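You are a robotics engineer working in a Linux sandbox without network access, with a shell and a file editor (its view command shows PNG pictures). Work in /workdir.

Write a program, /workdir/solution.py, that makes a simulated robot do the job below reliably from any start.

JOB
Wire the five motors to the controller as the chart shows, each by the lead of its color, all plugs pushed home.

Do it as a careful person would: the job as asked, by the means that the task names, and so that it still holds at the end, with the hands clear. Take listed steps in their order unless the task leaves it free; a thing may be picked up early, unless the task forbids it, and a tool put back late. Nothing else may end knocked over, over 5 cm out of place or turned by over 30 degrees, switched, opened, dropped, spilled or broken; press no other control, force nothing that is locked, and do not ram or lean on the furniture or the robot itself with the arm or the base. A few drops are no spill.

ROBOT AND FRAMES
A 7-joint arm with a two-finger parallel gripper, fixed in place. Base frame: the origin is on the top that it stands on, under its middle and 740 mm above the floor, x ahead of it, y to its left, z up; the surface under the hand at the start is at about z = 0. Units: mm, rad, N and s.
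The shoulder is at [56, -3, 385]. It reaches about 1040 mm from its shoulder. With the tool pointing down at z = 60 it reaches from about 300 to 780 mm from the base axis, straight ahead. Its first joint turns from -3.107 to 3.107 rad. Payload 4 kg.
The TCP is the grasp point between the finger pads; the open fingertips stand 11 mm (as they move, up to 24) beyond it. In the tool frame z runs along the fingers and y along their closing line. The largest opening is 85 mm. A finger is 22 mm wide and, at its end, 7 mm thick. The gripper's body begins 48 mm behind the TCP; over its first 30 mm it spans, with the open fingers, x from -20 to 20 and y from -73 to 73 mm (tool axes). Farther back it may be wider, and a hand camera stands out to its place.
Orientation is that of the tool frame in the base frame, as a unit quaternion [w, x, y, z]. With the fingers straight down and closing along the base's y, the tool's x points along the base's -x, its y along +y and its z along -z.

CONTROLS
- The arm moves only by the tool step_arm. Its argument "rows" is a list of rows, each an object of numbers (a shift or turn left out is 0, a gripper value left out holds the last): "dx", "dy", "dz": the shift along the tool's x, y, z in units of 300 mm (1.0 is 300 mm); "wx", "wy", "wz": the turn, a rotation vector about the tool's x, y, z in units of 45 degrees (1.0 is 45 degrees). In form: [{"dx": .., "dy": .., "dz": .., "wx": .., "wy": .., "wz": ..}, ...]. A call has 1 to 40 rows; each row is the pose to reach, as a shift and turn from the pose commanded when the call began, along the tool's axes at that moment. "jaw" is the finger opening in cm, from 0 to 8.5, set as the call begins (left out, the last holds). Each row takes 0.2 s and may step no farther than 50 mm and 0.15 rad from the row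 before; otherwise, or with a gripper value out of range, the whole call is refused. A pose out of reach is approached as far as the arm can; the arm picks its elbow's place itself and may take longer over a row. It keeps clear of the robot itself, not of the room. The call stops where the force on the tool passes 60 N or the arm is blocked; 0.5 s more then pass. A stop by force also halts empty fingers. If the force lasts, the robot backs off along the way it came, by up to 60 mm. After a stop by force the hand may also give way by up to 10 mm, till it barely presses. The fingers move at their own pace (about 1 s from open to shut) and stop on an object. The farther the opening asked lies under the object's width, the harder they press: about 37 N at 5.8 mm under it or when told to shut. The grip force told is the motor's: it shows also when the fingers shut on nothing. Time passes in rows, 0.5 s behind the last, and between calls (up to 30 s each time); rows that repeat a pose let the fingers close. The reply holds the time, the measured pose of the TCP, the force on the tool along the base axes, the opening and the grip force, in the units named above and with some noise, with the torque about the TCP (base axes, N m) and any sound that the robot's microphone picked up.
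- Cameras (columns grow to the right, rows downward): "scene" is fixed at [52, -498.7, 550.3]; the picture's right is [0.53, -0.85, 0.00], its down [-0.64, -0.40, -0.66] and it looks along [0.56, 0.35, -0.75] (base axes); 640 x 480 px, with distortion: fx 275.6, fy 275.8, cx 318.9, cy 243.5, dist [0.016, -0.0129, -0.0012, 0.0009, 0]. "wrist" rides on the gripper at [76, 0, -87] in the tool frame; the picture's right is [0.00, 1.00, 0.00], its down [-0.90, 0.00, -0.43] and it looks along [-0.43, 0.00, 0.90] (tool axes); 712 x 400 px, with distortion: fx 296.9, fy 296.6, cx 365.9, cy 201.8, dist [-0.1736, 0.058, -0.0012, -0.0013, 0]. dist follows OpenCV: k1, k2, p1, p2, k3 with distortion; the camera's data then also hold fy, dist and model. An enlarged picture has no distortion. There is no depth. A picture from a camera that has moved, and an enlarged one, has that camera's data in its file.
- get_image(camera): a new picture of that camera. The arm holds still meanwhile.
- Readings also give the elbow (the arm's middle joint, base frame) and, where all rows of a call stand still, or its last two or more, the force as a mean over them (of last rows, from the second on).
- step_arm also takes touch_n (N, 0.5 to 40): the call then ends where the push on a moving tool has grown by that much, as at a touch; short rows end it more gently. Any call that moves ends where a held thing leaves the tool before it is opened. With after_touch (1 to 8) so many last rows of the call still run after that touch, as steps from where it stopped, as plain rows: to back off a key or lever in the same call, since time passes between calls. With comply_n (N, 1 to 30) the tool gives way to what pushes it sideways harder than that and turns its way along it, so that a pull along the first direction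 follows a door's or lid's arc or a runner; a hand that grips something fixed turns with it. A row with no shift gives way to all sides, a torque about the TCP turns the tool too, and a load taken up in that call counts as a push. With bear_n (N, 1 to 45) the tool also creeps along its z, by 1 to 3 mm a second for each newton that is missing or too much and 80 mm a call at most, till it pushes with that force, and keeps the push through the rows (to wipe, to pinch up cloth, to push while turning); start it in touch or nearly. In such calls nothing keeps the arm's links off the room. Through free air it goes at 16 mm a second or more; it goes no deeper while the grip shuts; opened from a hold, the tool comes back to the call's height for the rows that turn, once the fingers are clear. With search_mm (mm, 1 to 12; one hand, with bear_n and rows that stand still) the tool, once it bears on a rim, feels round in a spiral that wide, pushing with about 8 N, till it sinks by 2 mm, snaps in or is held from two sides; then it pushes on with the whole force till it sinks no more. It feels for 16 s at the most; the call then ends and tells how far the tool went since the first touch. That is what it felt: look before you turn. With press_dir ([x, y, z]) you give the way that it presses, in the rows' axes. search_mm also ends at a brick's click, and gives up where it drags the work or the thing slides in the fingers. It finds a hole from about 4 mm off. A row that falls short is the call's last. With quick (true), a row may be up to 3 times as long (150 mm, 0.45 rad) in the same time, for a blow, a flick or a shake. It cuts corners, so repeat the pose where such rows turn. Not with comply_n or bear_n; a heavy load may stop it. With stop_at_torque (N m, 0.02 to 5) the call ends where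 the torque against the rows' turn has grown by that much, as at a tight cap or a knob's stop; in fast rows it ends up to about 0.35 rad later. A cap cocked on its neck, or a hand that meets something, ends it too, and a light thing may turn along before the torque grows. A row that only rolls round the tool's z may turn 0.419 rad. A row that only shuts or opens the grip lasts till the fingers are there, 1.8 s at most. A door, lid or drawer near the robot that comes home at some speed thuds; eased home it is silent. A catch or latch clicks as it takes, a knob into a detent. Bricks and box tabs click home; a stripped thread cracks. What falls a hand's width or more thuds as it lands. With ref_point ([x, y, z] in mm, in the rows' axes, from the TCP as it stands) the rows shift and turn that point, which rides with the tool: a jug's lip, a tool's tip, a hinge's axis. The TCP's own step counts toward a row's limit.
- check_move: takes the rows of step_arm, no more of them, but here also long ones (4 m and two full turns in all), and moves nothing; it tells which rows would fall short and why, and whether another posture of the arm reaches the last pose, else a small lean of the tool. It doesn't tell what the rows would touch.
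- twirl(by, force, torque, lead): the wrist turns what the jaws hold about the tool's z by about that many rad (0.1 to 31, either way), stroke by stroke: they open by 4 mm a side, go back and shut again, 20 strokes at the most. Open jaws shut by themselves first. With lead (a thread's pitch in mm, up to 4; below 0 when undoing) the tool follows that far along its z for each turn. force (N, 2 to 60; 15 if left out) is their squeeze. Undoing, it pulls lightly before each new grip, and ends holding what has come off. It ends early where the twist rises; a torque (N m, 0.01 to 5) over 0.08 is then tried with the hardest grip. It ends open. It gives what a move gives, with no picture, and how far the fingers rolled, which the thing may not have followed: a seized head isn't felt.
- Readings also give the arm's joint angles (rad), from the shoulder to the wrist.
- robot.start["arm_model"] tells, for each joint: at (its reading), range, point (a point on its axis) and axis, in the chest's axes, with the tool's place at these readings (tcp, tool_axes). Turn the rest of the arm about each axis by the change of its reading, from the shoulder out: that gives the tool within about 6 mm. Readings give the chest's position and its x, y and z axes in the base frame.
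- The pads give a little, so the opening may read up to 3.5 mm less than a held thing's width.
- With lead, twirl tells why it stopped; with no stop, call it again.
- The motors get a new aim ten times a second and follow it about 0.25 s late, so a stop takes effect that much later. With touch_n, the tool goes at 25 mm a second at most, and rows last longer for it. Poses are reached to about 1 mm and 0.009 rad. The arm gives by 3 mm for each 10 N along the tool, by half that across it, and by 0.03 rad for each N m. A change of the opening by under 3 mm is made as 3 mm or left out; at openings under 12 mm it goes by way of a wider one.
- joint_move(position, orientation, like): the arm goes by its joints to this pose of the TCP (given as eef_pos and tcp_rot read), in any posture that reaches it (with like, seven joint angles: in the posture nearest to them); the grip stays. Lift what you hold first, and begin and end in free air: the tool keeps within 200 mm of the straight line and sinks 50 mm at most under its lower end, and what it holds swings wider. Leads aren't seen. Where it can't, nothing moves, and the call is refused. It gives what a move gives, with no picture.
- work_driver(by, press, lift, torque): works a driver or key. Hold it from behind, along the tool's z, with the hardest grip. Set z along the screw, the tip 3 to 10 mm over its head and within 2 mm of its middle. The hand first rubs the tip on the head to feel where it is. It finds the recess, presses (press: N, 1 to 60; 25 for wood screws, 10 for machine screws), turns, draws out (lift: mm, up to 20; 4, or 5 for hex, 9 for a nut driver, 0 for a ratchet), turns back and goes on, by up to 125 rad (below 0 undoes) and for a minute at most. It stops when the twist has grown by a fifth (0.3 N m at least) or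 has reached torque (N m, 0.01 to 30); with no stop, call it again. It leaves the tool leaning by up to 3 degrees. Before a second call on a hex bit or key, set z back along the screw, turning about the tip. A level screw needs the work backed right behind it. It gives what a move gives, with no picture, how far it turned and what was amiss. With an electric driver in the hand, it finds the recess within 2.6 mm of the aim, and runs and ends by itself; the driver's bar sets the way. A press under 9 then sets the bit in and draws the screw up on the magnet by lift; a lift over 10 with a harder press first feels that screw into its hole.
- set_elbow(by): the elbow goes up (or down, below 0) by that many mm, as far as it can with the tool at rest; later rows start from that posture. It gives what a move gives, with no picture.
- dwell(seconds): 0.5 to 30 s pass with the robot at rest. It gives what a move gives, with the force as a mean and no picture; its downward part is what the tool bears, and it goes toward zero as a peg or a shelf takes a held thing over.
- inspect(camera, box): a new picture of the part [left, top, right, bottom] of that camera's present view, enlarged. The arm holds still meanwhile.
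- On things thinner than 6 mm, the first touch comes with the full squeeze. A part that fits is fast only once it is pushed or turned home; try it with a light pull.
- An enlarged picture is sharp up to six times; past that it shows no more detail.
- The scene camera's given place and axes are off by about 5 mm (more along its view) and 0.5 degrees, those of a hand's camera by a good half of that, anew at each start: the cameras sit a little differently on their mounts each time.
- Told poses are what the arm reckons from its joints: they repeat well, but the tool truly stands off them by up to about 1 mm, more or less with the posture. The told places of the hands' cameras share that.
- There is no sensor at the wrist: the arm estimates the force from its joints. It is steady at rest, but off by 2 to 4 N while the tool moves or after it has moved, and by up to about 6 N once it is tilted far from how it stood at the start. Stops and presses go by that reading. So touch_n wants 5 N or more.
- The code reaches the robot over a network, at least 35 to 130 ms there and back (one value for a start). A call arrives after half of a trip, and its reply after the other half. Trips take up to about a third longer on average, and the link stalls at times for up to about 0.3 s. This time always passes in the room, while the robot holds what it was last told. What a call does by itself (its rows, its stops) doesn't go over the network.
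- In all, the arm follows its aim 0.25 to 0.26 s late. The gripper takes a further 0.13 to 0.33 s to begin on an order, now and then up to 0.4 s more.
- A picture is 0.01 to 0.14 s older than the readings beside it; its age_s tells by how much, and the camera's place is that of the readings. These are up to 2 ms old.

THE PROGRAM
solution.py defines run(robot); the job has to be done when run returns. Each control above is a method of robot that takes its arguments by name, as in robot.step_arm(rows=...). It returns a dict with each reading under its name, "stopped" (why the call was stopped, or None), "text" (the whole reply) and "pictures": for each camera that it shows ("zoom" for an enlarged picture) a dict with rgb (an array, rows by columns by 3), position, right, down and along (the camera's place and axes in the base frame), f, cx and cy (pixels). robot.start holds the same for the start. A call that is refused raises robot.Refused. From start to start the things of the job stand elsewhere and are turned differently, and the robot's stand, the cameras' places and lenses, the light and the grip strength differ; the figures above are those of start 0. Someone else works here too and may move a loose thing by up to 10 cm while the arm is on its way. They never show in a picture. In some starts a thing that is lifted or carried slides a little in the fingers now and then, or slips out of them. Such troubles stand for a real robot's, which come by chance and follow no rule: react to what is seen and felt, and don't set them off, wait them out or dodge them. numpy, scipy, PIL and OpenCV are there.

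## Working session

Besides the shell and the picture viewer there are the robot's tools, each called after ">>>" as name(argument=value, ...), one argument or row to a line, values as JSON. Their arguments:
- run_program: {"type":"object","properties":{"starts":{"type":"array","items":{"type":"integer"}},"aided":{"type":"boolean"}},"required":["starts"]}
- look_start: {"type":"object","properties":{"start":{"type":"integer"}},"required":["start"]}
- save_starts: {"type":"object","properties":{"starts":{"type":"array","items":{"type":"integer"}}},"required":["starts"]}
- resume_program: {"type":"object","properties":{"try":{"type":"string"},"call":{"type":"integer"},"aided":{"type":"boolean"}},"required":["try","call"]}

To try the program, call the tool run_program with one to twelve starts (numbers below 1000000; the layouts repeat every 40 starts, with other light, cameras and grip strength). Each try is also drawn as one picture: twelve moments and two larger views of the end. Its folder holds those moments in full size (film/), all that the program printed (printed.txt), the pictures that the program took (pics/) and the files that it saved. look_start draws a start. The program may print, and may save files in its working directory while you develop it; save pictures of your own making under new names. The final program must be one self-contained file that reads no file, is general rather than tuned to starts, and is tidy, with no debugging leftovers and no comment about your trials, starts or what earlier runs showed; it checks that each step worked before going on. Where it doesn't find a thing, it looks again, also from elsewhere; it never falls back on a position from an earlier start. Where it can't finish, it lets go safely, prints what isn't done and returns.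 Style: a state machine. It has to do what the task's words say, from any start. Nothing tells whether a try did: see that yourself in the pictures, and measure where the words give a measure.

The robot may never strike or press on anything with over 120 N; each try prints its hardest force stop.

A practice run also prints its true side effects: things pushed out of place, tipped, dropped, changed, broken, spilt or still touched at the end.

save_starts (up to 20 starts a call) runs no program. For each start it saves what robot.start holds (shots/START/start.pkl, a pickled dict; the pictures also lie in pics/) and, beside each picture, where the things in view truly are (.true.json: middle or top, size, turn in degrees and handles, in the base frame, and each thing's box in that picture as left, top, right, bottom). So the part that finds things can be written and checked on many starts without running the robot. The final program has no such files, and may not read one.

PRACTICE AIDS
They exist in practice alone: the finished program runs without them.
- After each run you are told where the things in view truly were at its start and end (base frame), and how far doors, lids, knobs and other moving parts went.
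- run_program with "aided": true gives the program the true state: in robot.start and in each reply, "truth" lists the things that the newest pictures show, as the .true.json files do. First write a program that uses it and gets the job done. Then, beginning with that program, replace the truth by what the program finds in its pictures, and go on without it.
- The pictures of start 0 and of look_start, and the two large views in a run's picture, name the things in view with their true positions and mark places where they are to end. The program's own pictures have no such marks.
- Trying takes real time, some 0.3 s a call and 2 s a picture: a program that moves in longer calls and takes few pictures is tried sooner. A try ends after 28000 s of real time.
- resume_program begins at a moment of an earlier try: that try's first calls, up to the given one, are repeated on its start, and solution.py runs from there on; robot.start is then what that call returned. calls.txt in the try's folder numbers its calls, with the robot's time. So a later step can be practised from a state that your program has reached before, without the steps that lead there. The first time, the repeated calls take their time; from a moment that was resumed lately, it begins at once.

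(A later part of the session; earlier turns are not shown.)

```bash
cd /workdir && ls && cat build.sh && cat src/a_geom.py src/b_colour.py src/c_rig.py
```

```text
ba0.py
base.py
build.sh
cam.py
chk.py
colstat.py
dev_common.py
dev_job.py
lg.py
montage.py
pics
rigfind.py
rigs.pkl
runs
shots
showlog.py
solution.py
src
start0
t_col.py
t_dims.py
t_edge.py
t_held.py
t_model.py
t_ped.py
t_plug.py
t_plug2.py
t_rig.py
v
x1.py
x2.py
cd /workdir; if [ "$1" = final ]; then cat src/[a-z]_*.py > solution.py; python chk.py -u; else cat src/[a-z]_*.py dev_job.py > solution.py; python chk.py; fi
import functools
import itertools
from collections import Counter
from dataclasses import dataclass

import cv2
import numpy as np
from scipy.ndimage import gaussian_filter1d
from scipy.optimize import least_squares, linear_sum_assignment
from scipy.spatial.transform import Rotation

UP = np.array([0.0, 0.0, 1.0])


# ---------------------------------------------------------------- geometry

def turn(vector):
    return Rotation.from_rotvec(np.array(vector, float)).as_matrix()


def turn_vector(matrix):
    return Rotation.from_matrix(matrix).as_rotvec()


def unit(vector):
    return vector / np.maximum(np.linalg.norm(vector, axis=-1, keepdims=True), 1e-9)


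def level(heading):
    return np.array([np.cos(heading), np.sin(heading), 0.0])


def heading_of(vector):
    return np.arctan2(vector[1], vector[0])


def wrap(angle):
    return (angle + np.pi) % (2 * np.pi) - np.pi


def grid(*axes):
    return np.array(list(itertools.product(*axes)), float)


class Pose:
    """A frame: its origin p and its axes, the columns of R."""

    def __init__(self, p, R):
        self.p, self.R = np.array(p, float), np.array(R, float)

    def __matmul__(self, other):
        return Pose(self.p + self.R @ other.p, self.R @ other.R)

    def inverse(self):
        return Pose(-self.R.T @ self.p, self.R.T)

    def out(self, points):
        return np.asarray(points, float) @ self.R.T + self.p

    def into(self, points):
        return (np.asarray(points, float) - self.p) @ self.R

    def shifted(self, by):
        return Pose(self.p + by, self.R)

    def turned(self, vector, about):
        return Pose(about + turn(vector) @ (self.p - about), turn(vector) @ self.R)


BASE = Pose(np.zeros(3), np.eye(3))


def hand_axes(heading, lean=0.0, roll=0.0):
    """Tool axes with the fingers down and the camera looking toward heading.

    lean tips the fingers toward heading, roll tips them to its left."""
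    ahead = level(heading)
    left = np.cross(UP, ahead)
    return turn(ahead * roll) @ turn(-left * lean) @ np.column_stack([-ahead, left, -UP])


# ---------------------------------------------------------------- pictures

class View:
    """A picture with its camera's pose in a frame; error is the mount's shift and turn in camera axes."""

    def __init__(self, picture, error=np.zeros(6), frame=BASE):
        self.rgb = picture["rgb"]
        axes = Rotation.from_matrix(np.column_stack([picture[k] for k in ("right", "down", "along")]))
        self.told = frame.inverse() @ Pose(picture["position"], axes.as_matrix())
        self.focal = np.array([picture["f"], picture.get("fy", picture["f"])])
        self.centre = np.array([picture["cx"], picture["cy"]])
        self.dist = np.array(picture.get("dist", np.zeros(5)), float)
        self.size = np.array(self.rgb.shape[1::-1])
        self.maps = {}
        self.correct(error)

    def correct(self, error):
        self.pose = self.told @ Pose(error[:3], turn(error[3:]))

    def project(self, points):
        local = self.pose.into(points)
        depth = np.maximum(local[..., 2], 1.0)
        x, y = local[..., 0] / depth, local[..., 1] / depth
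        k1, k2, p1, p2, k3 = self.dist
        r2 = np.minimum(x * x + y * y, 4.0)
        k = 1 + r2 * (k1 + r2 * (k2 + r2 * k3))
        bent = np.stack([x * k + 2 * p1 * x * y + p2 * (r2 + 2 * x * x),
                         y * k + 2 * p2 * x * y + p1 * (r2 + 2 * y * y)], -1)
        return bent * self.focal + self.centre

    def rays(self, pixels):
        bent = (np.asarray(pixels, float).reshape(-1, 1, 2) - self.centre) / self.focal
        flat = cv2.undistortPointsIter(bent, np.eye(3), self.dist, None, None, (3, 40, 1e-9))[:, 0]
        return unit(np.c_[flat, np.ones(len(flat))] @ self.pose.R.T)

    def at_height(self, pixels, z):
        rays = self.rays(pixels)
        return self.pose.p + rays * (z - self.pose.p[2]) / np.minimum(rays[:, 2:], -1e-3)

    def scale(self, points):
        """Pixels per mm at these points."""
        return self.focal[0] / np.maximum(self.pose.into(points)[..., 2], 1.0)

    def inside(self, pixels, margin=2):
        return ((pixels >= margin) & (pixels < self.size - margin)).all(-1)


def sample(image, pixels):
    """Values of an image at an array of (column, row) places."""
    flat = np.clip(pixels, -9, 9999).astype(np.float32).reshape(-1, 2)
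    padded = np.resize(flat, (-(-len(flat) // 1024), 1024, 2))
    values = cv2.remap(image, padded[..., 0], padded[..., 1], cv2.INTER_LINEAR)
    return values.reshape((-1,) + image.shape[2:])[:len(flat)].reshape(pixels.shape[:-1] + image.shape[2:])


def ramp(value, low, high):
    return np.clip((value - low) / (high - low), 0, 1).astype(np.float32)


# ---------------------------------------------------------------- colours

WOOD = np.array([203.0, 168.0, 122.0])
# hue range in degrees, the saturation from which a pixel counts, and the strong and weak colour channel
LEAD_COLOURS = {"red": (-12, 14, 0.46, 0, 1), "orange": (16, 41, 0.58, 0, 2), "yellow": (41, 68, 0.68, 1, 2),
                "green": (100, 165, 0.33, 1, 0), "blue": (208, 240, 0.38, 2, 0)}


def colour_maps(view, gains):
    """Fill in how much each pixel looks like each lead, the controller, wood and white plastic."""
    smooth = cv2.GaussianBlur(view.rgb.astype(np.float32), (0, 0), 0.7)
    balanced = smooth * gains.astype(np.float32) + 2
    hue, sat, value = cv2.split(cv2.cvtColor(balanced, cv2.COLOR_RGB2HSV))
    hue = np.where(hue > 300, hue - 360, hue)
    lit = ramp(value, 22, 45)
    strength = sat + 0.01 * np.clip(hue - 33, 0, 22) * (hue < 80) + 0.06 * ramp(value, 130, 250)
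    for name, (low, high, least, _, _) in LEAD_COLOURS.items():
        view.maps[name] = (ramp(hue, low - 2, low + 2) * ramp(hue, high + 2, high - 2)
                           * ramp(strength, least - 0.05, least + 0.05) * lit)
    view.maps["lead"] = np.minimum(sum(view.maps[name] for name in LEAD_COLOURS), 1)
    view.maps["balanced"] = balanced
    r, g, b = cv2.split(np.log(balanced + 4))
    view.maps["teal"] = ramp((g + b) / 2 - r, 0.05, 0.2) * (np.abs(b - g - 0.06) < 0.22) * (value > 24)
    view.maps["wood"] = ramp(sat, 0.2, 0.3) * (np.abs(hue - 34) < 20) * ramp(value, 75, 115)
    view.maps["pale"] = ramp(sat, 0.38, 0.28) * ramp(value, 90, 165)
    view.maps["white"] = ramp(sat, 0.35, 0.22) * ramp(value, 60, 110)
    return view


def white_balance(view, points):
    """Channel gains that give the bare bench at these points its usual tint."""
    pixels = view.project(points)
    colours = sample(view.rgb, pixels[view.inside(pixels)]).astype(float)
    colours = colours[(colours.max(1) < 250) & (colours.min(1) > 50)]
    if len(colours) < 20:
        return np.ones(3)
    gains = np.median(WOOD / colours * (colours[:, 1:2] / WOOD[1]), axis=0)
    return np.clip(gains, 0.8, 1.25)


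# ---------------------------------------------------------------- the rig
# Rig frame: x along the rail, y from the controller's face backward, z up from the bench.

SOCKET_HEIGHT = 34.0
SOCKET_HALF = np.array([6.85, 3.2])
SOCKETS = np.array([[x, 0.0, SOCKET_HEIGHT] for x in (-76, -38, 0, 38, 76)]
                   + [[x, -11.0, SOCKET_HEIGHT] for x in (-210, -145, 145, 210, 275)])
CONTROLLER_TOP = 67.0
MOTORS_X = SOCKETS[5:, 0]
BENCH_PATCH = grid(np.linspace(-220, 280, 40), np.linspace(-140, -40, 8), [0])
SURE_RIG = 3.0
# what is expected where: (colour map, weight, points)
RIG_LOOKS = [
    ("teal", 2.0, np.r_[grid(np.linspace(-92, 92, 9), [30, 52, 74], [CONTROLLER_TOP]),
                        grid([-93, -57, -19, 19, 57, 93], [5, 15], [CONTROLLER_TOP])]),
    ("teal", -1.0, np.r_[grid([-106, 106], [10, 40, 70], [CONTROLLER_TOP]),
                         grid(np.linspace(-92, 92, 6), [88], [CONTROLLER_TOP])]),
    ("pale", 0.4, grid(SOCKETS[:5, 0], [13], [CONTROLLER_TOP])),
    ("pale", 1.0, np.r_[grid(MOTORS_X, [-6], [46]), grid(np.r_[MOTORS_X - 8, MOTORS_X + 8], [-11], [42])]),
    ("pale", -0.5, grid(np.r_[MOTORS_X - 19, MOTORS_X + 19], [-8], [40])),
    ("wood", -0.7, grid(np.r_[MOTORS_X - 13, MOTORS_X + 13], [10, 32], [60])),
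    ("teal", -0.7, grid(np.r_[MOTORS_X - 13, MOTORS_X + 13], [10, 32], [60])),
    ("wood", 1.0, grid(np.linspace(-230, 290, 14), [-45, -70], [0]))]


def flat_pose(x, y, yaw, z=0.0):
    return Pose([x, y, z], turn(UP * yaw))


def placed(places, points):
    """The points of a flat-lying model at each of many (x, y, yaw)."""
    cos, sin = np.cos(places[:, 2:]), np.sin(places[:, 2:])
    x = places[:, :1] + cos * points[:, 0] - sin * points[:, 1]
    y = places[:, 1:2] + sin * points[:, 0] + cos * points[:, 1]
    return np.stack([x, y, np.broadcast_to(points[:, 2], x.shape)], -1)


def match(view, looks, places):
    return sum(weight * sample(view.maps[name], view.project(placed(places, points))).mean(1)
               for name, weight, points in looks)


def climb(view, looks, place, steps):
    """Improve a match by searching ever finer grids of (mm, rad) steps."""
    offsets = grid(*[range(-3, 4)] * 3)
    for shift, angle in steps:
        places = place + offsets * [shift, shift, angle]
        scores = match(view, looks, places)
        place = places[scores.argmax()]
    return scores.max(), place


def find_rig(view):
    """Likely places of the rig as (score, pose), best first."""
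    solid = cv2.blur(view.maps["teal"], (5, 5)) > 0.6
    pixels = np.argwhere(solid)[:, ::-1]
    if len(pixels) < 10:
        return []
    spots = view.at_height(pixels[::max(1, len(pixels) // 2000)], CONTROLLER_TOP)[:, :2]
    cells = np.unique(np.round(spots[np.linalg.norm(spots, axis=1) < 950] / 14), axis=0) * 14
    if not len(cells):
        return []
    yaws = np.radians(np.arange(0, 360, 6))
    places = np.array([[x + 40 * np.sin(a), y - 40 * np.cos(a), a]
                       for x, y in cells[::len(cells) // 600 + 1] for a in yaws])
    scores = match(view, RIG_LOOKS, places)
    found = []
    for _ in range(8):
        start = places[scores.argmax()]
        near = (np.linalg.norm(places[:, :2] - start[:2], axis=1) < 35) & (abs(wrap(places[:, 2] - start[2])) < 0.3)
        scores[near] = -9
        score, place = climb(view, RIG_LOOKS, start, [(4, 0.02), (1.5, 0.007)])
        found.append((score, flat_pose(*place)))
    return sorted(found, key=lambda item: -item[0])


def find_socket(view, rig, socket, reach):
    """Pixel of the middle of a socket's dark mouth, looked for within reach mm, or None."""
    fine = 10
    half_w, half_h = np.round(SOCKET_HALF * fine).astype(int)
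    pad = int(reach * fine) + 8
    xs, zs = np.meshgrid(np.arange(-half_w - pad, half_w + pad + 1), np.arange(-half_h - pad, half_h + pad + 1))
    pixels = view.project(rig.out(socket + np.stack([xs, 0 * xs, zs], -1) / fine))
    grey = cv2.GaussianBlur(sample(view.rgb.astype(np.float32).mean(2), pixels), (0, 0), 1.3)
    seen = cv2.erode(view.inside(pixels).astype(np.uint8), np.ones((9, 9)))

    def sides(image, slack):
        across = cv2.blur(cv2.Sobel(image, -1, 1, 0) * seen, (1, 2 * half_h - 11)) / 8
        upward = cv2.blur(cv2.Sobel(image, -1, 0, 1) * seen, (2 * half_w - 11, 1)) / 8
        return [np.roll(cv2.dilate(sign * slope, np.ones((slack, slack))), -sign * half, axis)
                for slope, half, axis in ((across, half_w, 1), (upward, half_h, 0)) for sign in (-1, 1)]

    score = np.min(sides(np.log(grey + 10), 7), axis=0)[half_h + 8:-half_h - 8, half_w + 8:-half_w - 8]
    score = cv2.GaussianBlur(score, (0, 0), 1.5)
    if score.max() < 0.035:
        return None
    row, col = np.add(np.unravel_index(score.argmax(), score.shape), (half_h + 8, half_w + 8))
    left, right, bottom, top = sides(grey, 1)
    steps = np.arange(-6, 7)
    shifts = []
    for profile in (left[row, col + steps], right[row, col + steps], bottom[row + steps, col], top[row + steps, col]):
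        peak = np.maximum(profile - 0.6 * profile.max(), 0) + 1e-9
        shifts.append(peak @ steps / peak.sum())
    offset = [xs[row, col] + np.mean(shifts[:2]), 0, zs[row, col] + np.mean(shifts[2:])]
    return view.project(rig.out(socket + np.array(offset) / fine))


def calibrate(views, rig):
    """Fit the rig's pose and the camera's mount error to the sockets in these views.

    Returns the rig, the error and how many sightings agree with them."""
    state = np.r_[rig.p[:2], heading_of(rig.R[:, 0]), 0.0, np.zeros(6)]

    def apply(state):
        for view in views:
            view.correct(state[4:])
        return flat_pose(*state[:4])

    def misfit(state):
        rig = apply(state)
        misses = [(view.project(rig.out(socket)) - pixel) / scale for view, socket, pixel, scale in sightings]
        return np.r_[np.ravel(misses), state[3] / 4, state[4:7] / 25, state[7:] / 0.035]

    for reach, slack in ((11, 1.0), (3, 0.3)):
        rig = apply(state)
        sightings = [(view, socket, find_socket(view, rig, socket, reach), view.scale(rig.out(socket)))
                     for view in views for socket in SOCKETS if view.inside(view.project(rig.out(socket)), 20)]
        sightings = [item for item in sightings if item[2] is not None]
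        if len(sightings) < 6:
            return rig, np.zeros(6), 0
        for loss in ("soft_l1", "cauchy"):
            state = least_squares(misfit, state, loss=loss, f_scale=slack,
                                  x_scale=[1, 1, 0.005, 1, 1, 1, 1, 0.005, 0.005, 0.005]).x
    misses = np.linalg.norm(misfit(state)[:-7].reshape(-1, 2), axis=1)
    return apply(state), state[4:], int((misses < 0.6).sum())
```

```bash
cd /workdir && cat src/d_plug.py src/e_arm.py
```

```text
# ---------------------------------------------------------------- plugs
# Plug frame: origin in the middle of the body, x toward the nose, y across its width.

BODY_HALF = np.array([12.0, 9.0, 6.0])
NOSE_TIP = 20.2
# each part is a convex core and the radius by which it is rounded
PLUG_PARTS = {
    "body": (grid([-10.5, 10.5], [-7.35, 7.35], [-4.5, 4.5]), 1.5),
    "boot": (np.array([[x, r * np.cos(a), r * np.sin(a)] for x, r in ((-12, 3.7), (-21, 2.6))
                       for a in np.arange(16) * np.pi / 8]), 0.0),
    "nose": (np.r_[grid([12, 18.7], [-6.25, 6.25], [-2.6, 2.6]), grid([NOSE_TIP], [-5.05, 5.05], [-1.4, 1.4])], 0.0)}
# how far a plug's pose may differ from the guess: mm along and rad about its own axes
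LYING = np.array([5.0, 5.0, 0.5, 0.06, 0.06, 0.3, 0.05])
HELD = np.array([1.5, 1.2, 0.6, 0.06, 0.03, 0.02, 0.5])
SLIPPED = np.array([4.0, 1.5, 4.0, 0.15, 0.3, 0.02, 0.5])
SEATED = np.array([4.0, 2.0, 0.2, 0.02, 0.02, 0.03, 0.05])


def hull_of(pixels):
    return cv2.convexHull(pixels.astype(np.float32), returnPoints=False)[:, 0]


def plug_outline(view, pose):
    """Points of the plug's visible outline in its own frame, their outward ways, and which are on the nose."""
    eye = pose.into(view.pose.p)
    scale = view.scale(pose.p)
    flat = {name: view.project(pose.out(core)) for name, (core, _) in PLUG_PARTS.items()}
    hulls = {name: hull_of(pixels) for name, pixels in flat.items()}
    outline = []
    for name, (core, radius) in PLUG_PARTS.items():
        hiders = [other for other in PLUG_PARTS if other != name and (name, other, eye[0] < 12) != ("body", "nose", True)]
        for a, b in zip(core[hulls[name]], core[np.roll(hulls[name], -1)]):
            count = int(np.linalg.norm(b - a) / 1.2)
            way = unit(np.cross(b - a, a - eye))
            way *= np.sign(way @ (a - core.mean(0)))
            for part in (np.arange(count) + 0.5) / max(count, 1):
                point = a + part * (b - a) + radius * way
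                pixel = tuple(view.project(pose.out(point)))
                if all(cv2.pointPolygonTest(flat[other][hulls[other]].astype(np.float32), pixel, True)
                       < -(PLUG_PARTS[other][1] + 0.6) * scale for other in hiders):
                    outline.append(np.r_[point, way, name == "nose"])
    outline = np.array(outline)
    return outline[:, :3], outline[:, 3:6], outline[:, 6] > 0


def find_edges(view, colour, pixels, normals, on_nose, reach):
    """Where the lead's colour or the white nose ends, within reach pixels along each normal, and how surely."""
    strong, weak = LEAD_COLOURS[colour][3:]
    steps = np.arange(-reach - 4, reach + 4, 0.5)
    strips = sample(view.maps["balanced"], pixels[:, None] + steps[:, None] * normals[:, None])
    drops = gaussian_filter1d(-np.log(strips + 12), 1.5, axis=1, order=1) * 2
    slopes = np.where(on_nose[:, None], np.linalg.norm(drops, axis=2) / 2, drops[..., strong] - drops[..., weak])
    slopes = np.minimum(slopes, 0.1 + 0.1 * slopes) * np.exp(-0.5 * (steps / reach) ** 2)
    near = np.abs(steps - steps[slopes.argmax(1)][:, None]) < 3.1
    sharp = np.linalg.norm(gaussian_filter1d(strips, 1.2, axis=1, order=1), axis=2) * near
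    caps = np.maximum(sharp - 0.6 * sharp.max(1, keepdims=True), 0) + 1e-12
    edges = pixels + normals * (caps @ steps / caps.sum(1))[:, None]
    return edges, ramp(slopes.max(1), 0.015, 0.05) * view.inside(edges, 4)


def fit_plug(view, colour, guess, spread):
    """Fit a plug's pose to the edges near a guess; returns it with the share of the outline that was found."""
    scale = view.scale(guess.p)
    noise = 0.07 + 0.25 / scale
    # the pose's change, the outline's swelling by blur, and that of the flanks, which fingers may shade
    change, spread = np.zeros(8), np.r_[spread[:6], 0.2 / scale, spread[6]]

    def moved(change):
        return guess @ Pose(change[:3], turn(change[3:6]))

    def misses(change):
        gaps = ((view.project(moved(change).out(points)) - edges) * normals).sum(1) / scale
        return gaps + change[6] + change[7] * on_flank

    for reach in (2.5, 1.6, 1.0, 0.7, 0.7):
        pose = moved(change)
        points, ways, on_nose = plug_outline(view, pose)
        on_flank = (np.abs(ways[:, 1]) > 0.7) & (np.abs(points[:, 0]) < BODY_HALF[0])
        pixels = view.project(pose.out(points))
        normals = unit(view.project(pose.out(points + 0.1 * ways)) - pixels)
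        edges, weights = find_edges(view, colour, pixels, normals, on_nose, max(reach * scale, 2.0))
        doubt = noise + spread[7] * on_flank
        for _ in range(4):
            miss = misses(change)
            trust = weights / doubt / np.sqrt(3 + 3 * (miss / (0.25 * (reach - 0.6) + doubt)) ** 2)
            slope = np.column_stack([(misses(change + step) - miss) / 1e-4 for step in np.eye(8) * 1e-4])
            change -= np.linalg.lstsq(np.r_[slope * trust[:, None], np.diag(1 / spread)],
                                      np.r_[miss * trust, change / spread], rcond=None)[0]
    found = weights * (np.abs(misses(change)) < 2 * noise + doubt)
    return moved(change), float(np.average(found, weights=1 - 0.6 * on_flank - 0.3 * on_nose))


def plug_shadows(eye, pose, frame, half):
    """Masks of a plug's coloured parts and its nose, cast from the eye on a frame's plane at 1 mm a pixel."""
    eye = frame.into(eye)
    masks = {}
    for name, (core, radius) in PLUG_PARTS.items():
        points = frame.into(pose.out(core + 0.85 * radius * np.sign(core)))
        cast = (eye + (points - eye) * eye[2] / (eye[2] - points[:, 2:]))[:, :2] + half
        masks[name] = np.zeros((2 * half + 1,) * 2, np.uint8)
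        cv2.fillConvexPoly(masks[name], np.round((cast[hull_of(cast)]) * 16).astype(np.int32), 1, shift=4)
    coloured = cv2.erode(masks["body"], np.ones((2, 2))) | masks["boot"]
    return coloured, masks["nose"] & ~coloured


def plane_map(view, image, frame, half):
    """An image of the view resampled on a frame's plane at 1 mm a pixel."""
    xs, ys = np.meshgrid(*[np.arange(-half, half + 1)] * 2)
    return sample(image, view.project(frame.out(np.stack([xs, ys, 0 * xs], -1))))


def match_plug(view, colour, frame, postures, reach):
    """The best of some poses, each shifted up to reach mm in a frame's plane, as (score, pose)."""
    half = 30
    own, lead, white = (plane_map(view, view.maps[name], frame, half + reach) for name in (colour, "lead", "white"))
    best = (-np.inf, None)
    for posture in postures:
        coloured, nose = plug_shadows(view.pose.p, frame @ posture, frame, half)
        ring = cv2.dilate(coloured, np.ones((7, 7))) & ~coloured
        inner, ring, nose = (np.float32(mask / max(mask.sum(), 12)) for mask in (coloured, ring, nose))
        scores = sum(cv2.matchTemplate(image, weights, cv2.TM_CCORR) for image, weights in (
            (own, 0.6 * inner - 0.7 * ring - 0.1 * nose), (lead, 0.4 * inner), (white, 0.15 * nose)))
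        row, column = np.unravel_index(scores.argmax(), scores.shape)
        if scores[row, column] > best[0]:
            best = (float(scores[row, column]), frame @ posture.shifted([column - reach, row - reach, 0]))
    return best


def lying_plug(view, colour, spot, headings, reach, on_edge=False):
    """A plug lying within reach mm of a spot, flat or on its edge, as (score, pose)."""
    frame = flat_pose(spot[0], spot[1], 0, BODY_HALF[1 if on_edge else 2])
    postures = [Pose(np.zeros(3), turn(UP * heading) @ turn([on_edge * np.pi / 2, 0, 0])) for heading in headings]
    score, pose = match_plug(view, colour, frame, postures, reach)
    if score < 0.55:
        return 0.0, pose
    pose, found = fit_plug(view, colour, pose, LYING[[0, 2, 1, 3, 5, 4, 6]] if on_edge else LYING)
    return score * found, pose


def held_plug(view, colour, guess):
    """The pose of the plug between the fingers and the share of its outline found; it may have slid or tipped."""
    pose, found = fit_plug(view, colour, guess, HELD)
    if found < 0.8:
        for pitch in (0, -0.2, 0.2, -0.45, 0.45):
            _, start = match_plug(view, colour, guess, [Pose(np.zeros(3), turn([0, pitch, 0]))], 12)
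            other, share = fit_plug(view, colour, start, SLIPPED)
            if share > found + 0.04:
                pose, found = other, share
    return pose, found


def between_pads(grip, rolled):
    """A pose in the tool frame as the closing pads leave it: centred, and square to them unless held by its edges."""
    along = unit(grip.R[:, 0] * [1, 0, 1])
    across = grip.R[:, 1] if rolled else np.round(grip.R[:, 1] * [0, 1, 0])
    if not across.any():
        across = np.cross(np.round(grip.R[:, 2] * [0, 1, 0]), along)
    upward = unit(np.cross(along, across))
    return Pose(grip.p * [1, 0, 1], np.column_stack([along, np.cross(upward, along), upward]))


def plug_spots(view, colour):
    """Places on the bench, seen from well above, where the colour covers a patch too wide for a cord."""
    rows, columns = np.nonzero(cv2.erode(view.maps[colour], np.ones((4, 4))) > 0.5)
    if not len(rows):
        return []
    pixels = np.c_[columns, rows][::len(rows) // 2500 + 1]
    spots = view.at_height(pixels, BODY_HALF[2])
    disc = np.array([[x, y, 0] for x, y in grid(*[range(-9, 10, 3)] * 2) if np.hypot(x, y) < 10])
    cover = sample(view.maps[colour], view.project(spots[:, None] + disc)).mean(1) * (-view.rays(pixels)[:, 2] > 0.65)
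    found = []
    while cover.max() > 0.5:
        near = np.linalg.norm(spots - spots[cover.argmax()], axis=1)
        found.append(spots[(near < 14) & (cover > 0.8 * cover.max())].mean(0))
        cover[(near < 8) | (np.linalg.norm(spots - found[-1], axis=1) < 17)] = 0
    return found


# ---------------------------------------------------------------- the arm

WRIST_TO_TCP = 309.5
SHORTEST_REACH, LONGEST_REACH = 252.0, 728.0
LARGEST_TWIST = 2.9


class Arm:
    """Moves the tool and takes pictures; all poses are in self.frame."""

    def __init__(self, robot):
        self.robot = robot
        self.reading = robot.start
        self.frame = BASE
        joints = np.add(robot.start["chest position"], robot.start["arm_model"]["point"])
        self.shoulder_in_base = np.r_[joints[0, :2], joints[1, 2]]
        self.camera_error = np.zeros(6)
        self.gains = np.ones(3)
        self.wide = View(robot.start["pictures"]["wrist"])
        self.mount = self.pose.inverse() @ self.wide.told

    @property
    def pose(self):
        w, x, y, z = self.reading["tcp_rot"]
        return self.frame.inverse() @ Pose(self.reading["eef_pos"], Rotation.from_quat([x, y, z, w]).as_matrix())

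    @property
    def shoulder(self):
        return self.frame.into(self.shoulder_in_base)

    @property
    def force(self):
        return np.array(self.reading["ft_force"]) @ self.frame.R

    @property
    def opening(self):
        return self.reading["grip_width"]

    def reach(self, pose):
        return np.linalg.norm(pose.p - WRIST_TO_TCP * pose.R[:, 2] - self.shoulder)

    def can_reach(self, pose, margin=0.0):
        return SHORTEST_REACH + margin <= self.reach(pose) <= LONGEST_REACH - margin

    def split(self, pose):
        """The tool's heading, and the tilt that is left when that is taken out."""
        axis = np.cross(-UP, pose.R[:, 2])
        tilt = unit(axis) * np.arctan2(np.linalg.norm(axis), -pose.R[2, 2])
        return heading_of(-(turn(-tilt) @ pose.R)[:, 0]), tilt

    def bearing(self, pose):
        return heading_of(pose.p - WRIST_TO_TCP * pose.R[:, 2] - self.shoulder)

    def twist(self, pose):
        """About the last joint's angle in this pose, with the elbow up."""
        return wrap(self.split(pose)[0] - self.bearing(pose) - np.pi)

    def path(self, poses, pace):
        """Small steps through the poses, turning the way that the last joint allows."""
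        here = self.pose
        twist = self.reading["joint angles"][6]
        twist += wrap(self.twist(here) - twist)
        steps = []
        for goal in poses:
            (heading, tilt), (goal_heading, goal_tilt) = self.split(here), self.split(goal)
            swing = wrap(goal_heading - heading)
            change = swing - wrap(self.bearing(goal) - self.bearing(here))
            if abs(twist + change) > np.pi and abs(twist + change) > abs(twist) + 0.05:
                extra = -2 * np.pi * np.sign(twist + change)
                swing, change = swing + extra, change + extra
            twist += change
            angle = abs(swing) + np.linalg.norm(goal_tilt - tilt)
            count = int(np.ceil(max(np.linalg.norm(goal.p - here.p) / pace, angle / min(0.14, pace / 180), 1e-3)))
            for part in np.arange(1, count + 1) / count:
                steps.append(Pose(here.p + part * (goal.p - here.p),
                                  turn(tilt + part * (goal_tilt - tilt)) @ hand_axes(heading + part * swing)))
            here = goal
        return steps

    def run_rows(self, steps, base, **options):
        rows = []
        for step in steps:
            local = base.inverse() @ step
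            values = np.r_[local.p / 300, turn_vector(local.R) / (np.pi / 4)]
            rows.append(dict(zip(("dx", "dy", "dz", "wx", "wy", "wz"), map(float, values))))
        self.reading = self.robot.step_arm(rows=rows, **options)
        return self.reading["stopped"] is None

    def move(self, *poses, pace=40.0, rest=0, **options):
        """Go through the poses at pace mm a row; False if the arm was stopped."""
        steps = self.path(poses, pace)
        steps += steps[-1:] * rest
        base = self.pose
        while steps:
            count = 1
            while count < min(len(steps), 40) and np.linalg.norm(turn_vector(base.R.T @ steps[count].R)) < 2.9:
                count += 1
            if not self.run_rows(steps[:count], base, **options):
                return False
            base, steps = steps[count - 1], steps[count:]
        return True

    def is_at(self, pose):
        return np.linalg.norm(self.pose.p - pose.p) < 4 and np.linalg.norm(turn_vector(self.pose.R.T @ pose.R)) < 0.05

    def relax(self, way):
        """Ease off until the tool no longer pushes this way."""
        for _ in range(4):
            push = -self.force @ way
            if push < 5:
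                break
            self.run_rows([self.pose.shifted(-0.55 * push * way)] * 2, self.pose)

    def grip(self, opening):
        self.reading = self.robot.step_arm(rows=[{}], jaw=opening / 10)

    def camera_view(self, pose):
        """The hand camera's view as it would be with the tool in this pose."""
        self.wide.told = pose @ self.mount
        self.wide.correct(self.camera_error)
        return self.wide

    def look(self, target=None, zoom=1.0):
        """A picture from the hand, enlarged around a point if one is given."""
        if target is None:
            picture = self.robot.get_image(camera="wrist")["pictures"]["wrist"]
        else:
            wide = self.camera_view(self.pose)
            half = wide.size / 2 / zoom
            middle = np.clip(wide.project(target), half, wide.size - half)
            box = [int(v) for v in np.r_[middle - half, middle + half]]
            picture = self.robot.inspect(camera="wrist", box=box)["pictures"]["zoom"]
        return colour_maps(View(picture, self.camera_error, self.frame), self.gains)
```

```bash
cd /workdir && cat src/f_plan.py
```

```text
# ---------------------------------------------------------------- what the hand must keep clear of

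FINGER_END = 24.0
PLUG_OPENING = 26.0
SEATED_DEPTH = 10.5
AHEAD = np.array([0.0, 1.0, 0.0])
# boxes as (x0, x1, y0, y1, top): the rig and the chart behind it in the rig frame, the robot's stand in its own
RIG_BOXES = np.array([(-98, 98, 0, 80, CONTROLLER_TOP), (-265, 330, 0, 42, 23), (-450, 550, 85, 500, 275)]
                     + [box for x in MOTORS_X for box in ((x - 12, x + 12, -11, 0, 46), (x - 21, x + 21, 0, 42, 60),
                                                          (x - 11, x + 11, 10, 32, 86), (x - 21, x + 21, 38, 52, 126))])
STAND_BOXES = np.array([(-120, 120, -135, 260, 105), (0, 120, -60, 60, 450)])
PLUG_BOX = np.array([(-19, NOSE_TIP, -10, 10, 7)])


@functools.lru_cache
def hand_points(opening):
    """Points all over the hand and its camera in the tool frame, with some room to spare above the pads."""
    half = opening / 2
    blocks = [(-11, 11, half, half + 7, 0, FINGER_END), (-15, 15, half, half + 17, -18, 0),
              (-16, 16, half, half + 34, -40, -18), (-23, 23, 0, max(68, half + 34), -92, -44),
              (-42, 42, 0, 46, -230, -72), (52, 102, 0, 24, -112, -62), (-66, -40, 0, 26, -160, -100),
              (40, 104, 0, 50, -220, -160)]
    points = []
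    for block in np.reshape(blocks, (-1, 3, 2)):
        pitch = 7 if block[2, 0] > -50 else 15
        solid = grid(*[np.linspace(low, high, int((high - low) / pitch) + 2) for low, high in block])
        points.append(solid[((solid == block[:, 0]) | (solid == block[:, 1])).any(1)])
    points = np.concatenate(points)
    return np.r_[points, points * [1, -1, 1]]


def in_boxes(points, boxes):
    x, y, z = points[points[:, 2] < boxes[:, 4].max()].T[..., None]
    return bool(((x > boxes[:, 0]) & (x < boxes[:, 1]) & (y > boxes[:, 2]) & (y < boxes[:, 3]) & (z < boxes[:, 4])).any())


def seat_pose(socket):
    """The pose of a plug that is home in the socket with its mouth at this point."""
    return Pose(socket - SEATED_DEPTH * AHEAD, turn(UP * np.pi / 2))


def tip_height(tool):
    """How far the lowest corner of the fingertips is above the bench."""
    return tool.out(grid([-11, 11], [-PLUG_OPENING / 2 - 7, PLUG_OPENING / 2 + 7], [FINGER_END]))[:, 2].min()


def grasp_pose(handle, axes, front, height):
    """The tool over a handle, its fingertips at a height and reaching front mm along the handle."""
    tool = Pose(handle.p, axes)
    tool = tool.shifted(axes[:, 2] * (height - tip_height(tool)) / axes[2, 2])
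    reached = handle.into(tool.out([[-11, 0, FINGER_END], [11, 0, FINGER_END]]))[:, 0].max()
    return tool.shifted(handle.R[:, 0] * (front - reached))


# ---------------------------------------------------------------- what lies on the bench

CORD_LENGTH = 340.0
BENCH_DEPTH = 250.0


@dataclass(eq=False)
class Plug:
    """A loose plug, and how much of other cords lies beside it and across it."""
    colour: str
    pose: Pose
    score: float
    beside: float
    across: float
    seen_close: bool = False

    @classmethod
    def seen(cls, view, colour, pose, score, close=False):
        frame = flat_pose(*pose.p[:2], heading_of(pose.R[:, 0]), 2.0)
        own, lead = (plane_map(view, view.maps[name], frame, 30) for name in (colour, "lead"))
        shadow, _ = plug_shadows(view.pose.p, pose, frame, 30)
        outside = (lead > 0.6) & (cv2.dilate(shadow, np.ones((5, 5))) == 0)
        xs, ys = np.meshgrid(*[np.arange(-30, 31)] * 2)
        under_fingers = (xs > -17) & (xs < 10) & (abs(ys) > 8) & (abs(ys) < PLUG_OPENING / 2 + 9)
        on_top = (cv2.erode(shadow, np.ones((3, 3))) > 0) & (lead - own > 0.6)
        return cls(colour, pose, score, (outside & under_fingers).sum(), on_top.sum(), close)

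    @property
    def on_edge(self):
        return abs(self.pose.R[2, 1]) > 0.7

    @property
    def handle(self):
        return flat_pose(*self.pose.p[:2], heading_of(self.pose.R[:, 0]), self.pose.p[2])


class Bench:
    """The bench in front of the rig, as a row of pictures from above shows it."""

    def __init__(self, views, wanted, seated):
        self.views = views
        self.plugs = [plug for colour, count in wanted.items() for plug in self.find(colour, seated)[:count]]

    def find(self, colour, seated):
        found = []
        for view in self.views:
            taken = [seat_pose(SOCKETS[socket]).p for socket in seated if seated[socket] == colour]
            taken = view.at_height(view.project(np.array(taken)), BODY_HALF[2]) if taken else []
            for spot in plug_spots(view, colour):
                if spot[1] > (-5 if -275 < spot[0] < 340 else 80) or any(np.linalg.norm(spot - p) < 20 for p in taken):
                    continue
                score, pose = lying_plug(view, colour, spot, np.arange(24) * np.pi / 12, 7)
                if score > 0.4:
                    found.append(Plug.seen(view, colour, pose, score + 0.5 * unit(view.pose.p - spot)[2]))
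        plugs = []
        for plug in sorted(found, key=lambda plug: -plug.score):
            if all(np.linalg.norm(plug.pose.p - other.pose.p) > 16 for other in plugs):
                plugs.append(plug)
        return plugs

    def colour(self, name, points):
        """A colour map's values at points on the bench, each from the picture taken most nearly above it."""
        values, nearest = np.zeros(points.shape[:-1]), np.full(points.shape[:-1], np.inf)
        for view in self.views:
            pixels = view.project(points)
            distance = np.where(view.inside(pixels), np.linalg.norm(points - view.pose.p, axis=-1), np.inf)
            values = np.where(distance < nearest, sample(view.maps[name], pixels), values)
            nearest = np.minimum(nearest, distance)
        return values

    def cord(self, plug):
        """Places along a plug's cord as (length from the plug, pose with x toward the plug)."""
        point, heading = plug.handle.out([-22, 0, 0]) * [1, 1, 0] + 3 * UP, heading_of(-plug.pose.R[:, 0])
        bends, places, lost = np.linspace(-0.7, 0.7, 29), [], 0
        for length in np.arange(28, CORD_LENGTH - 60, 6):
            ways = np.array([level(heading + bend) for bend in bends])
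            ahead = self.colour(plug.colour, point + ways[:, None] * np.arange(3, 16)[:, None])
            scores = gaussian_filter1d(ahead.mean(1), 1.5) - 0.2 * bends ** 2
            lost = lost + 1 if scores.max() < 0.3 else 0
            if lost > 2:
                break
            heading += bends[scores.argmax()]
            point = point + 6 * level(heading)
            if ahead[scores.argmax(), :7].mean() > 0.5:
                places.append((length, flat_pose(*point[:2], heading + np.pi, 2.0)))
        return places

    def clutter(self, handle, reach, colour=None, width=0.0):
        """Square mm of cords around a handle's place, but for a strip along it and for one colour."""
        points = grid(np.arange(-reach, reach + 1, 2), np.arange(-reach, reach + 1, 2), [0])
        points = handle.out(points[np.abs(points[:, 1]) >= width]) * [1, 1, 0] + 2 * UP
        cords = self.colour("lead", points) - (self.colour(colour, points) if colour else 0)
        return 4 * int((cords > 0.6).sum())


# ---------------------------------------------------------------- what to do next

LOW, HIGH = 0.0, 5.0
HOVER = 75.0
# (lean, roll, cost) of grips to plug in with; a rolled hand holds the plug by two edges and reaches farther
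PLUG_GRIPS = ([(lean, 0.0, 1.5 * lean) for lean in (0.0, 0.15, 0.3, 0.45)]
              + [(0.0, side * roll, 4 * roll) for roll in (0.227, 0.28) for side in (-1, 1)])
MOVING_GRIPS = sorted(((flip, lean, roll) for flip in (0.0, np.pi) for lean in (0, -0.25, 0.25, -0.5, 0.5, -0.75)
                       for roll in (0, -0.2, 0.2, -0.4, 0.4)), key=lambda grip: abs(grip[1]) + 2 * abs(grip[2]))


@dataclass(eq=False)
class Plan:
    """Take a plug, or its cord, with the tool in a pose; then plug it into a socket, or else lay it down better."""
    cost: float
    plug: Plug
    tool: Pose
    socket: int = None
    along_cord: float = 0.0
    cord_way: np.ndarray = None


class Planner:
    """Chooses poses that the arm can reach without touching anything."""

    def __init__(self, arm, wiring, seated):
        self.arm, self.wiring, self.seated = arm, wiring, seated
        self.failures = []

    def touches(self, tool, opening=PLUG_OPENING, plugs=()):
        points = tool.out(hand_points(opening))
        plugged = [box for x, y, _ in SOCKETS[list(self.seated)]
                   for box in ((x - 9, x + 9, y - 24, y, 41), (x - 5, x + 5, y - 50, y, 38))]
        return (points[:, 2].min() < -1 or in_boxes(points, np.vstack([RIG_BOXES, *plugged]))
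                or in_boxes(self.arm.frame.out(points), STAND_BOXES)
                or any(in_boxes(plug.handle.into(points), PLUG_BOX) for plug in plugs))

    def allows(self, tool, margin=4.0, plugs=()):
        return (self.arm.can_reach(tool, margin) and abs(self.arm.twist(tool)) < LARGEST_TWIST
                and not self.touches(tool, plugs=plugs))

    def allows_grasp(self, tool, others=()):
        return (self.allows(tool, plugs=others)
                and all(self.allows(tool.shifted(-back * tool.R[:, 2]), 0) for back in (20, 45, HOVER)))

    def allows_plugging(self, grip, socket, margin):
        tool = seat_pose(SOCKETS[socket]) @ grip.inverse()
        return self.allows(tool, margin) and self.allows(tool.shifted(-20 * AHEAD), 0)

    def viewpoint(self, target, height, behind, heading=np.pi / 2):
        """The tool with its camera above and behind a target, tilted about it as far as the reach demands."""
        axes = hand_axes(heading)
        upright = Pose(target + height * UP - behind * level(heading) - axes @ self.arm.mount.p, axes)
        pivot = unit(np.cross(target - self.arm.shoulder, UP))
        for angle in sorted(np.linspace(-0.8, 0.8, 33), key=abs):
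            if self.allows(upright.turned(pivot * angle, target), 12):
                return upright.turned(pivot * angle, target)
        return upright

    def route(self, goal):
        """Poses that lead to a goal over everything that is in the way."""
        here, opening = self.arm.pose, max(PLUG_OPENING, round(self.arm.opening))
        for height in (100, 140, 190, 260, 340):
            route = [pose.shifted(UP * max(0, height - pose.p[2])) for pose in (here, goal)] + [goal]
            steps = [step for step in self.arm.path(route, 25) if step.p[2] > height - 1]
            if not any(self.touches(step, opening) for step in steps):
                break
        return route

    def free_sockets(self, colour):
        return [socket for socket in self.wiring[colour] if socket not in self.seated]

    def setback(self, handle, kind):
        """What earlier failures of the same kind of move at this place add to its cost."""
        return 3.0 * sum(kind == other and np.linalg.norm(handle.p - place) < 15 for other, place in self.failures)

    def plugging_plans(self, plug, others):
        if plug.on_edge or plug.across > 25:
            return
        handle, crowded = plug.handle, plug.beside > 8
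        heading = heading_of(handle.R[:, 0])
        for socket in self.free_sockets(plug.colour):
            for (lean, roll, cost), skew, front in itertools.product(PLUG_GRIPS, (0, -0.2, 0.2), (7.5, 3.0)):
                if crowded and (roll or lean > 0.2):
                    continue
                aligned = handle.turned(UP * skew, handle.p)
                tool = grasp_pose(aligned, hand_axes(heading + skew, lean, roll), front, HIGH if crowded else LOW)
                if self.allows_plugging(tool.inverse() @ aligned, socket, 3 if roll else 8) and self.allows_grasp(tool, others):
                    cost += 1.5 * crowded + plug.across / 20 + 3 * abs(skew) + (7.5 - front) / 8
                    yield Plan(cost + self.setback(handle, "plug"), plug, tool, socket)
                    break

    def moving_plans(self, plug, others, bench):
        handles = [(0.0, plug.handle)] * int(plug.across <= 25) + bench.cord(plug)[1::2]
        for length, handle in handles:
            if length:
                cost = 6 + length / 60 + bench.clutter(handle, 18, width=6) / 25 + 3 * (handle.p[1] < 20 - BENCH_DEPTH)
                around, height = others + [plug], LOW
            else:
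                cost, around, height = 5 + (plug.beside > 8), others, HIGH if plug.beside > 8 else LOW
            cost += self.setback(handle, "move")
            for (flip, lean, roll), skew in itertools.product(MOVING_GRIPS, (0, -0.5, 0.5) if length else (0,)):
                aligned = handle.turned(UP * skew, handle.p)
                tool = grasp_pose(aligned, hand_axes(heading_of(aligned.R[:, 0]) + flip, lean, roll), 9.0, height)
                if self.allows_grasp(tool, around):
                    yield Plan(cost + abs(lean) + 4 * abs(roll) + abs(skew), plug, tool, None, length, aligned.R[:, 0])
                    break

    def order_cost(self, plan, bench):
        """What speaks against doing this now: other plugs that the wired cord would cover, long drags, twists."""
        plug, free = plan.plug, self.free_sockets(plan.plug.colour)
        if len(free) == 1:
            return 0.0
        left, right = sorted(SOCKETS[free, 0])
        cost = 8 + 1.5 * sum(left - 25 < other.pose.p[0] < right + 25 and other.pose.p[1] > -170
                             for other in bench.plugs if other.colour != plug.colour)
        for twin in bench.plugs:
            if twin.colour == plug.colour and twin is not plug and plan.socket is not None:
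                cost += max(0, np.linalg.norm(SOCKETS[plan.socket] - twin.pose.p) - 250) / 100
                cost += 0.7 * ((plug.pose.into(twin.pose.p)[1] < 0) != (SOCKETS[plan.socket, 0] == left))
        return cost

    def choose(self, bench):
        """The cheapest next move, or None."""
        def cheapest(plans):
            return min(((plan.cost + self.order_cost(plan, bench), plan) for plan in plans),
                       key=lambda item: item[0], default=(np.inf, None))

        def others(plug):
            return [other for other in bench.plugs if other is not plug and np.linalg.norm(other.pose.p - plug.pose.p) < 300]

        cost, plan = cheapest(plan for plug in bench.plugs for plan in self.plugging_plans(plug, others(plug)))
        for plug in bench.plugs:
            if self.order_cost(Plan(0, plug, None), bench) + 5 < cost:
                cost, plan = min((cost, plan), cheapest(self.moving_plans(plug, others(plug), bench)), key=lambda item: item[0])
        return plan

    def resting_place(self, plan, grip, bench):
        """The tool's pose for laying down what it holds (grip, in the tool frame), clear and within easy reach."""
        colour, length = plan.plug.colour, plan.along_cord
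        free = SOCKETS[self.free_sockets(colour)]
        anchors = [SOCKETS[socket] for socket in self.wiring[colour] if socket in self.seated]
        held = self.arm.pose @ grip
        headings = np.pi / 2 + np.array([0, -0.7, 0.7]) if length < 70 else [heading_of(held.R[:, 0])]
        places = []
        for x, y, heading in grid(range(-240, 320, 20), range(-190 if anchors else -140, -69, 20), headings):
            handle = flat_pose(x, y, heading, (2.0 if length else BODY_HALF[2]))
            plug = handle.shifted(handle.R[:, 0] * min(length, 70))
            if plug.p[1] < -65 and all(np.linalg.norm(handle.p - p) < CORD_LENGTH - 60 - length for p in anchors):
                reach = np.linalg.norm((plug.p - self.arm.shoulder)[:2])
                places.append((max(0, abs(reach - 490) - 130) / 15 + np.linalg.norm(free - plug.p, axis=1).min() / 200
                               + np.linalg.norm(handle.p - held.p) / 250 + abs(heading - np.pi / 2) / 2
                               + 4 * (np.linalg.norm((handle.p - held.p)[:2]) < 40) + self.setback(plug, "plug"), handle, plug))
        best = (np.inf, None)
        for cost, handle, plug in sorted(places, key=lambda place: place[0]):
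            if cost > best[0]:
                break
            cost += bench.clutter(plug, 28, colour) / 30
            tool = handle @ grip.inverse()
            tool = tool.shifted(UP * max(0, -tip_height(tool)))
            if cost < best[0] and self.allows_grasp(tool, [other for other in bench.plugs if other is not plan.plug]):
                best = (cost, tool)
        return best[1]
```

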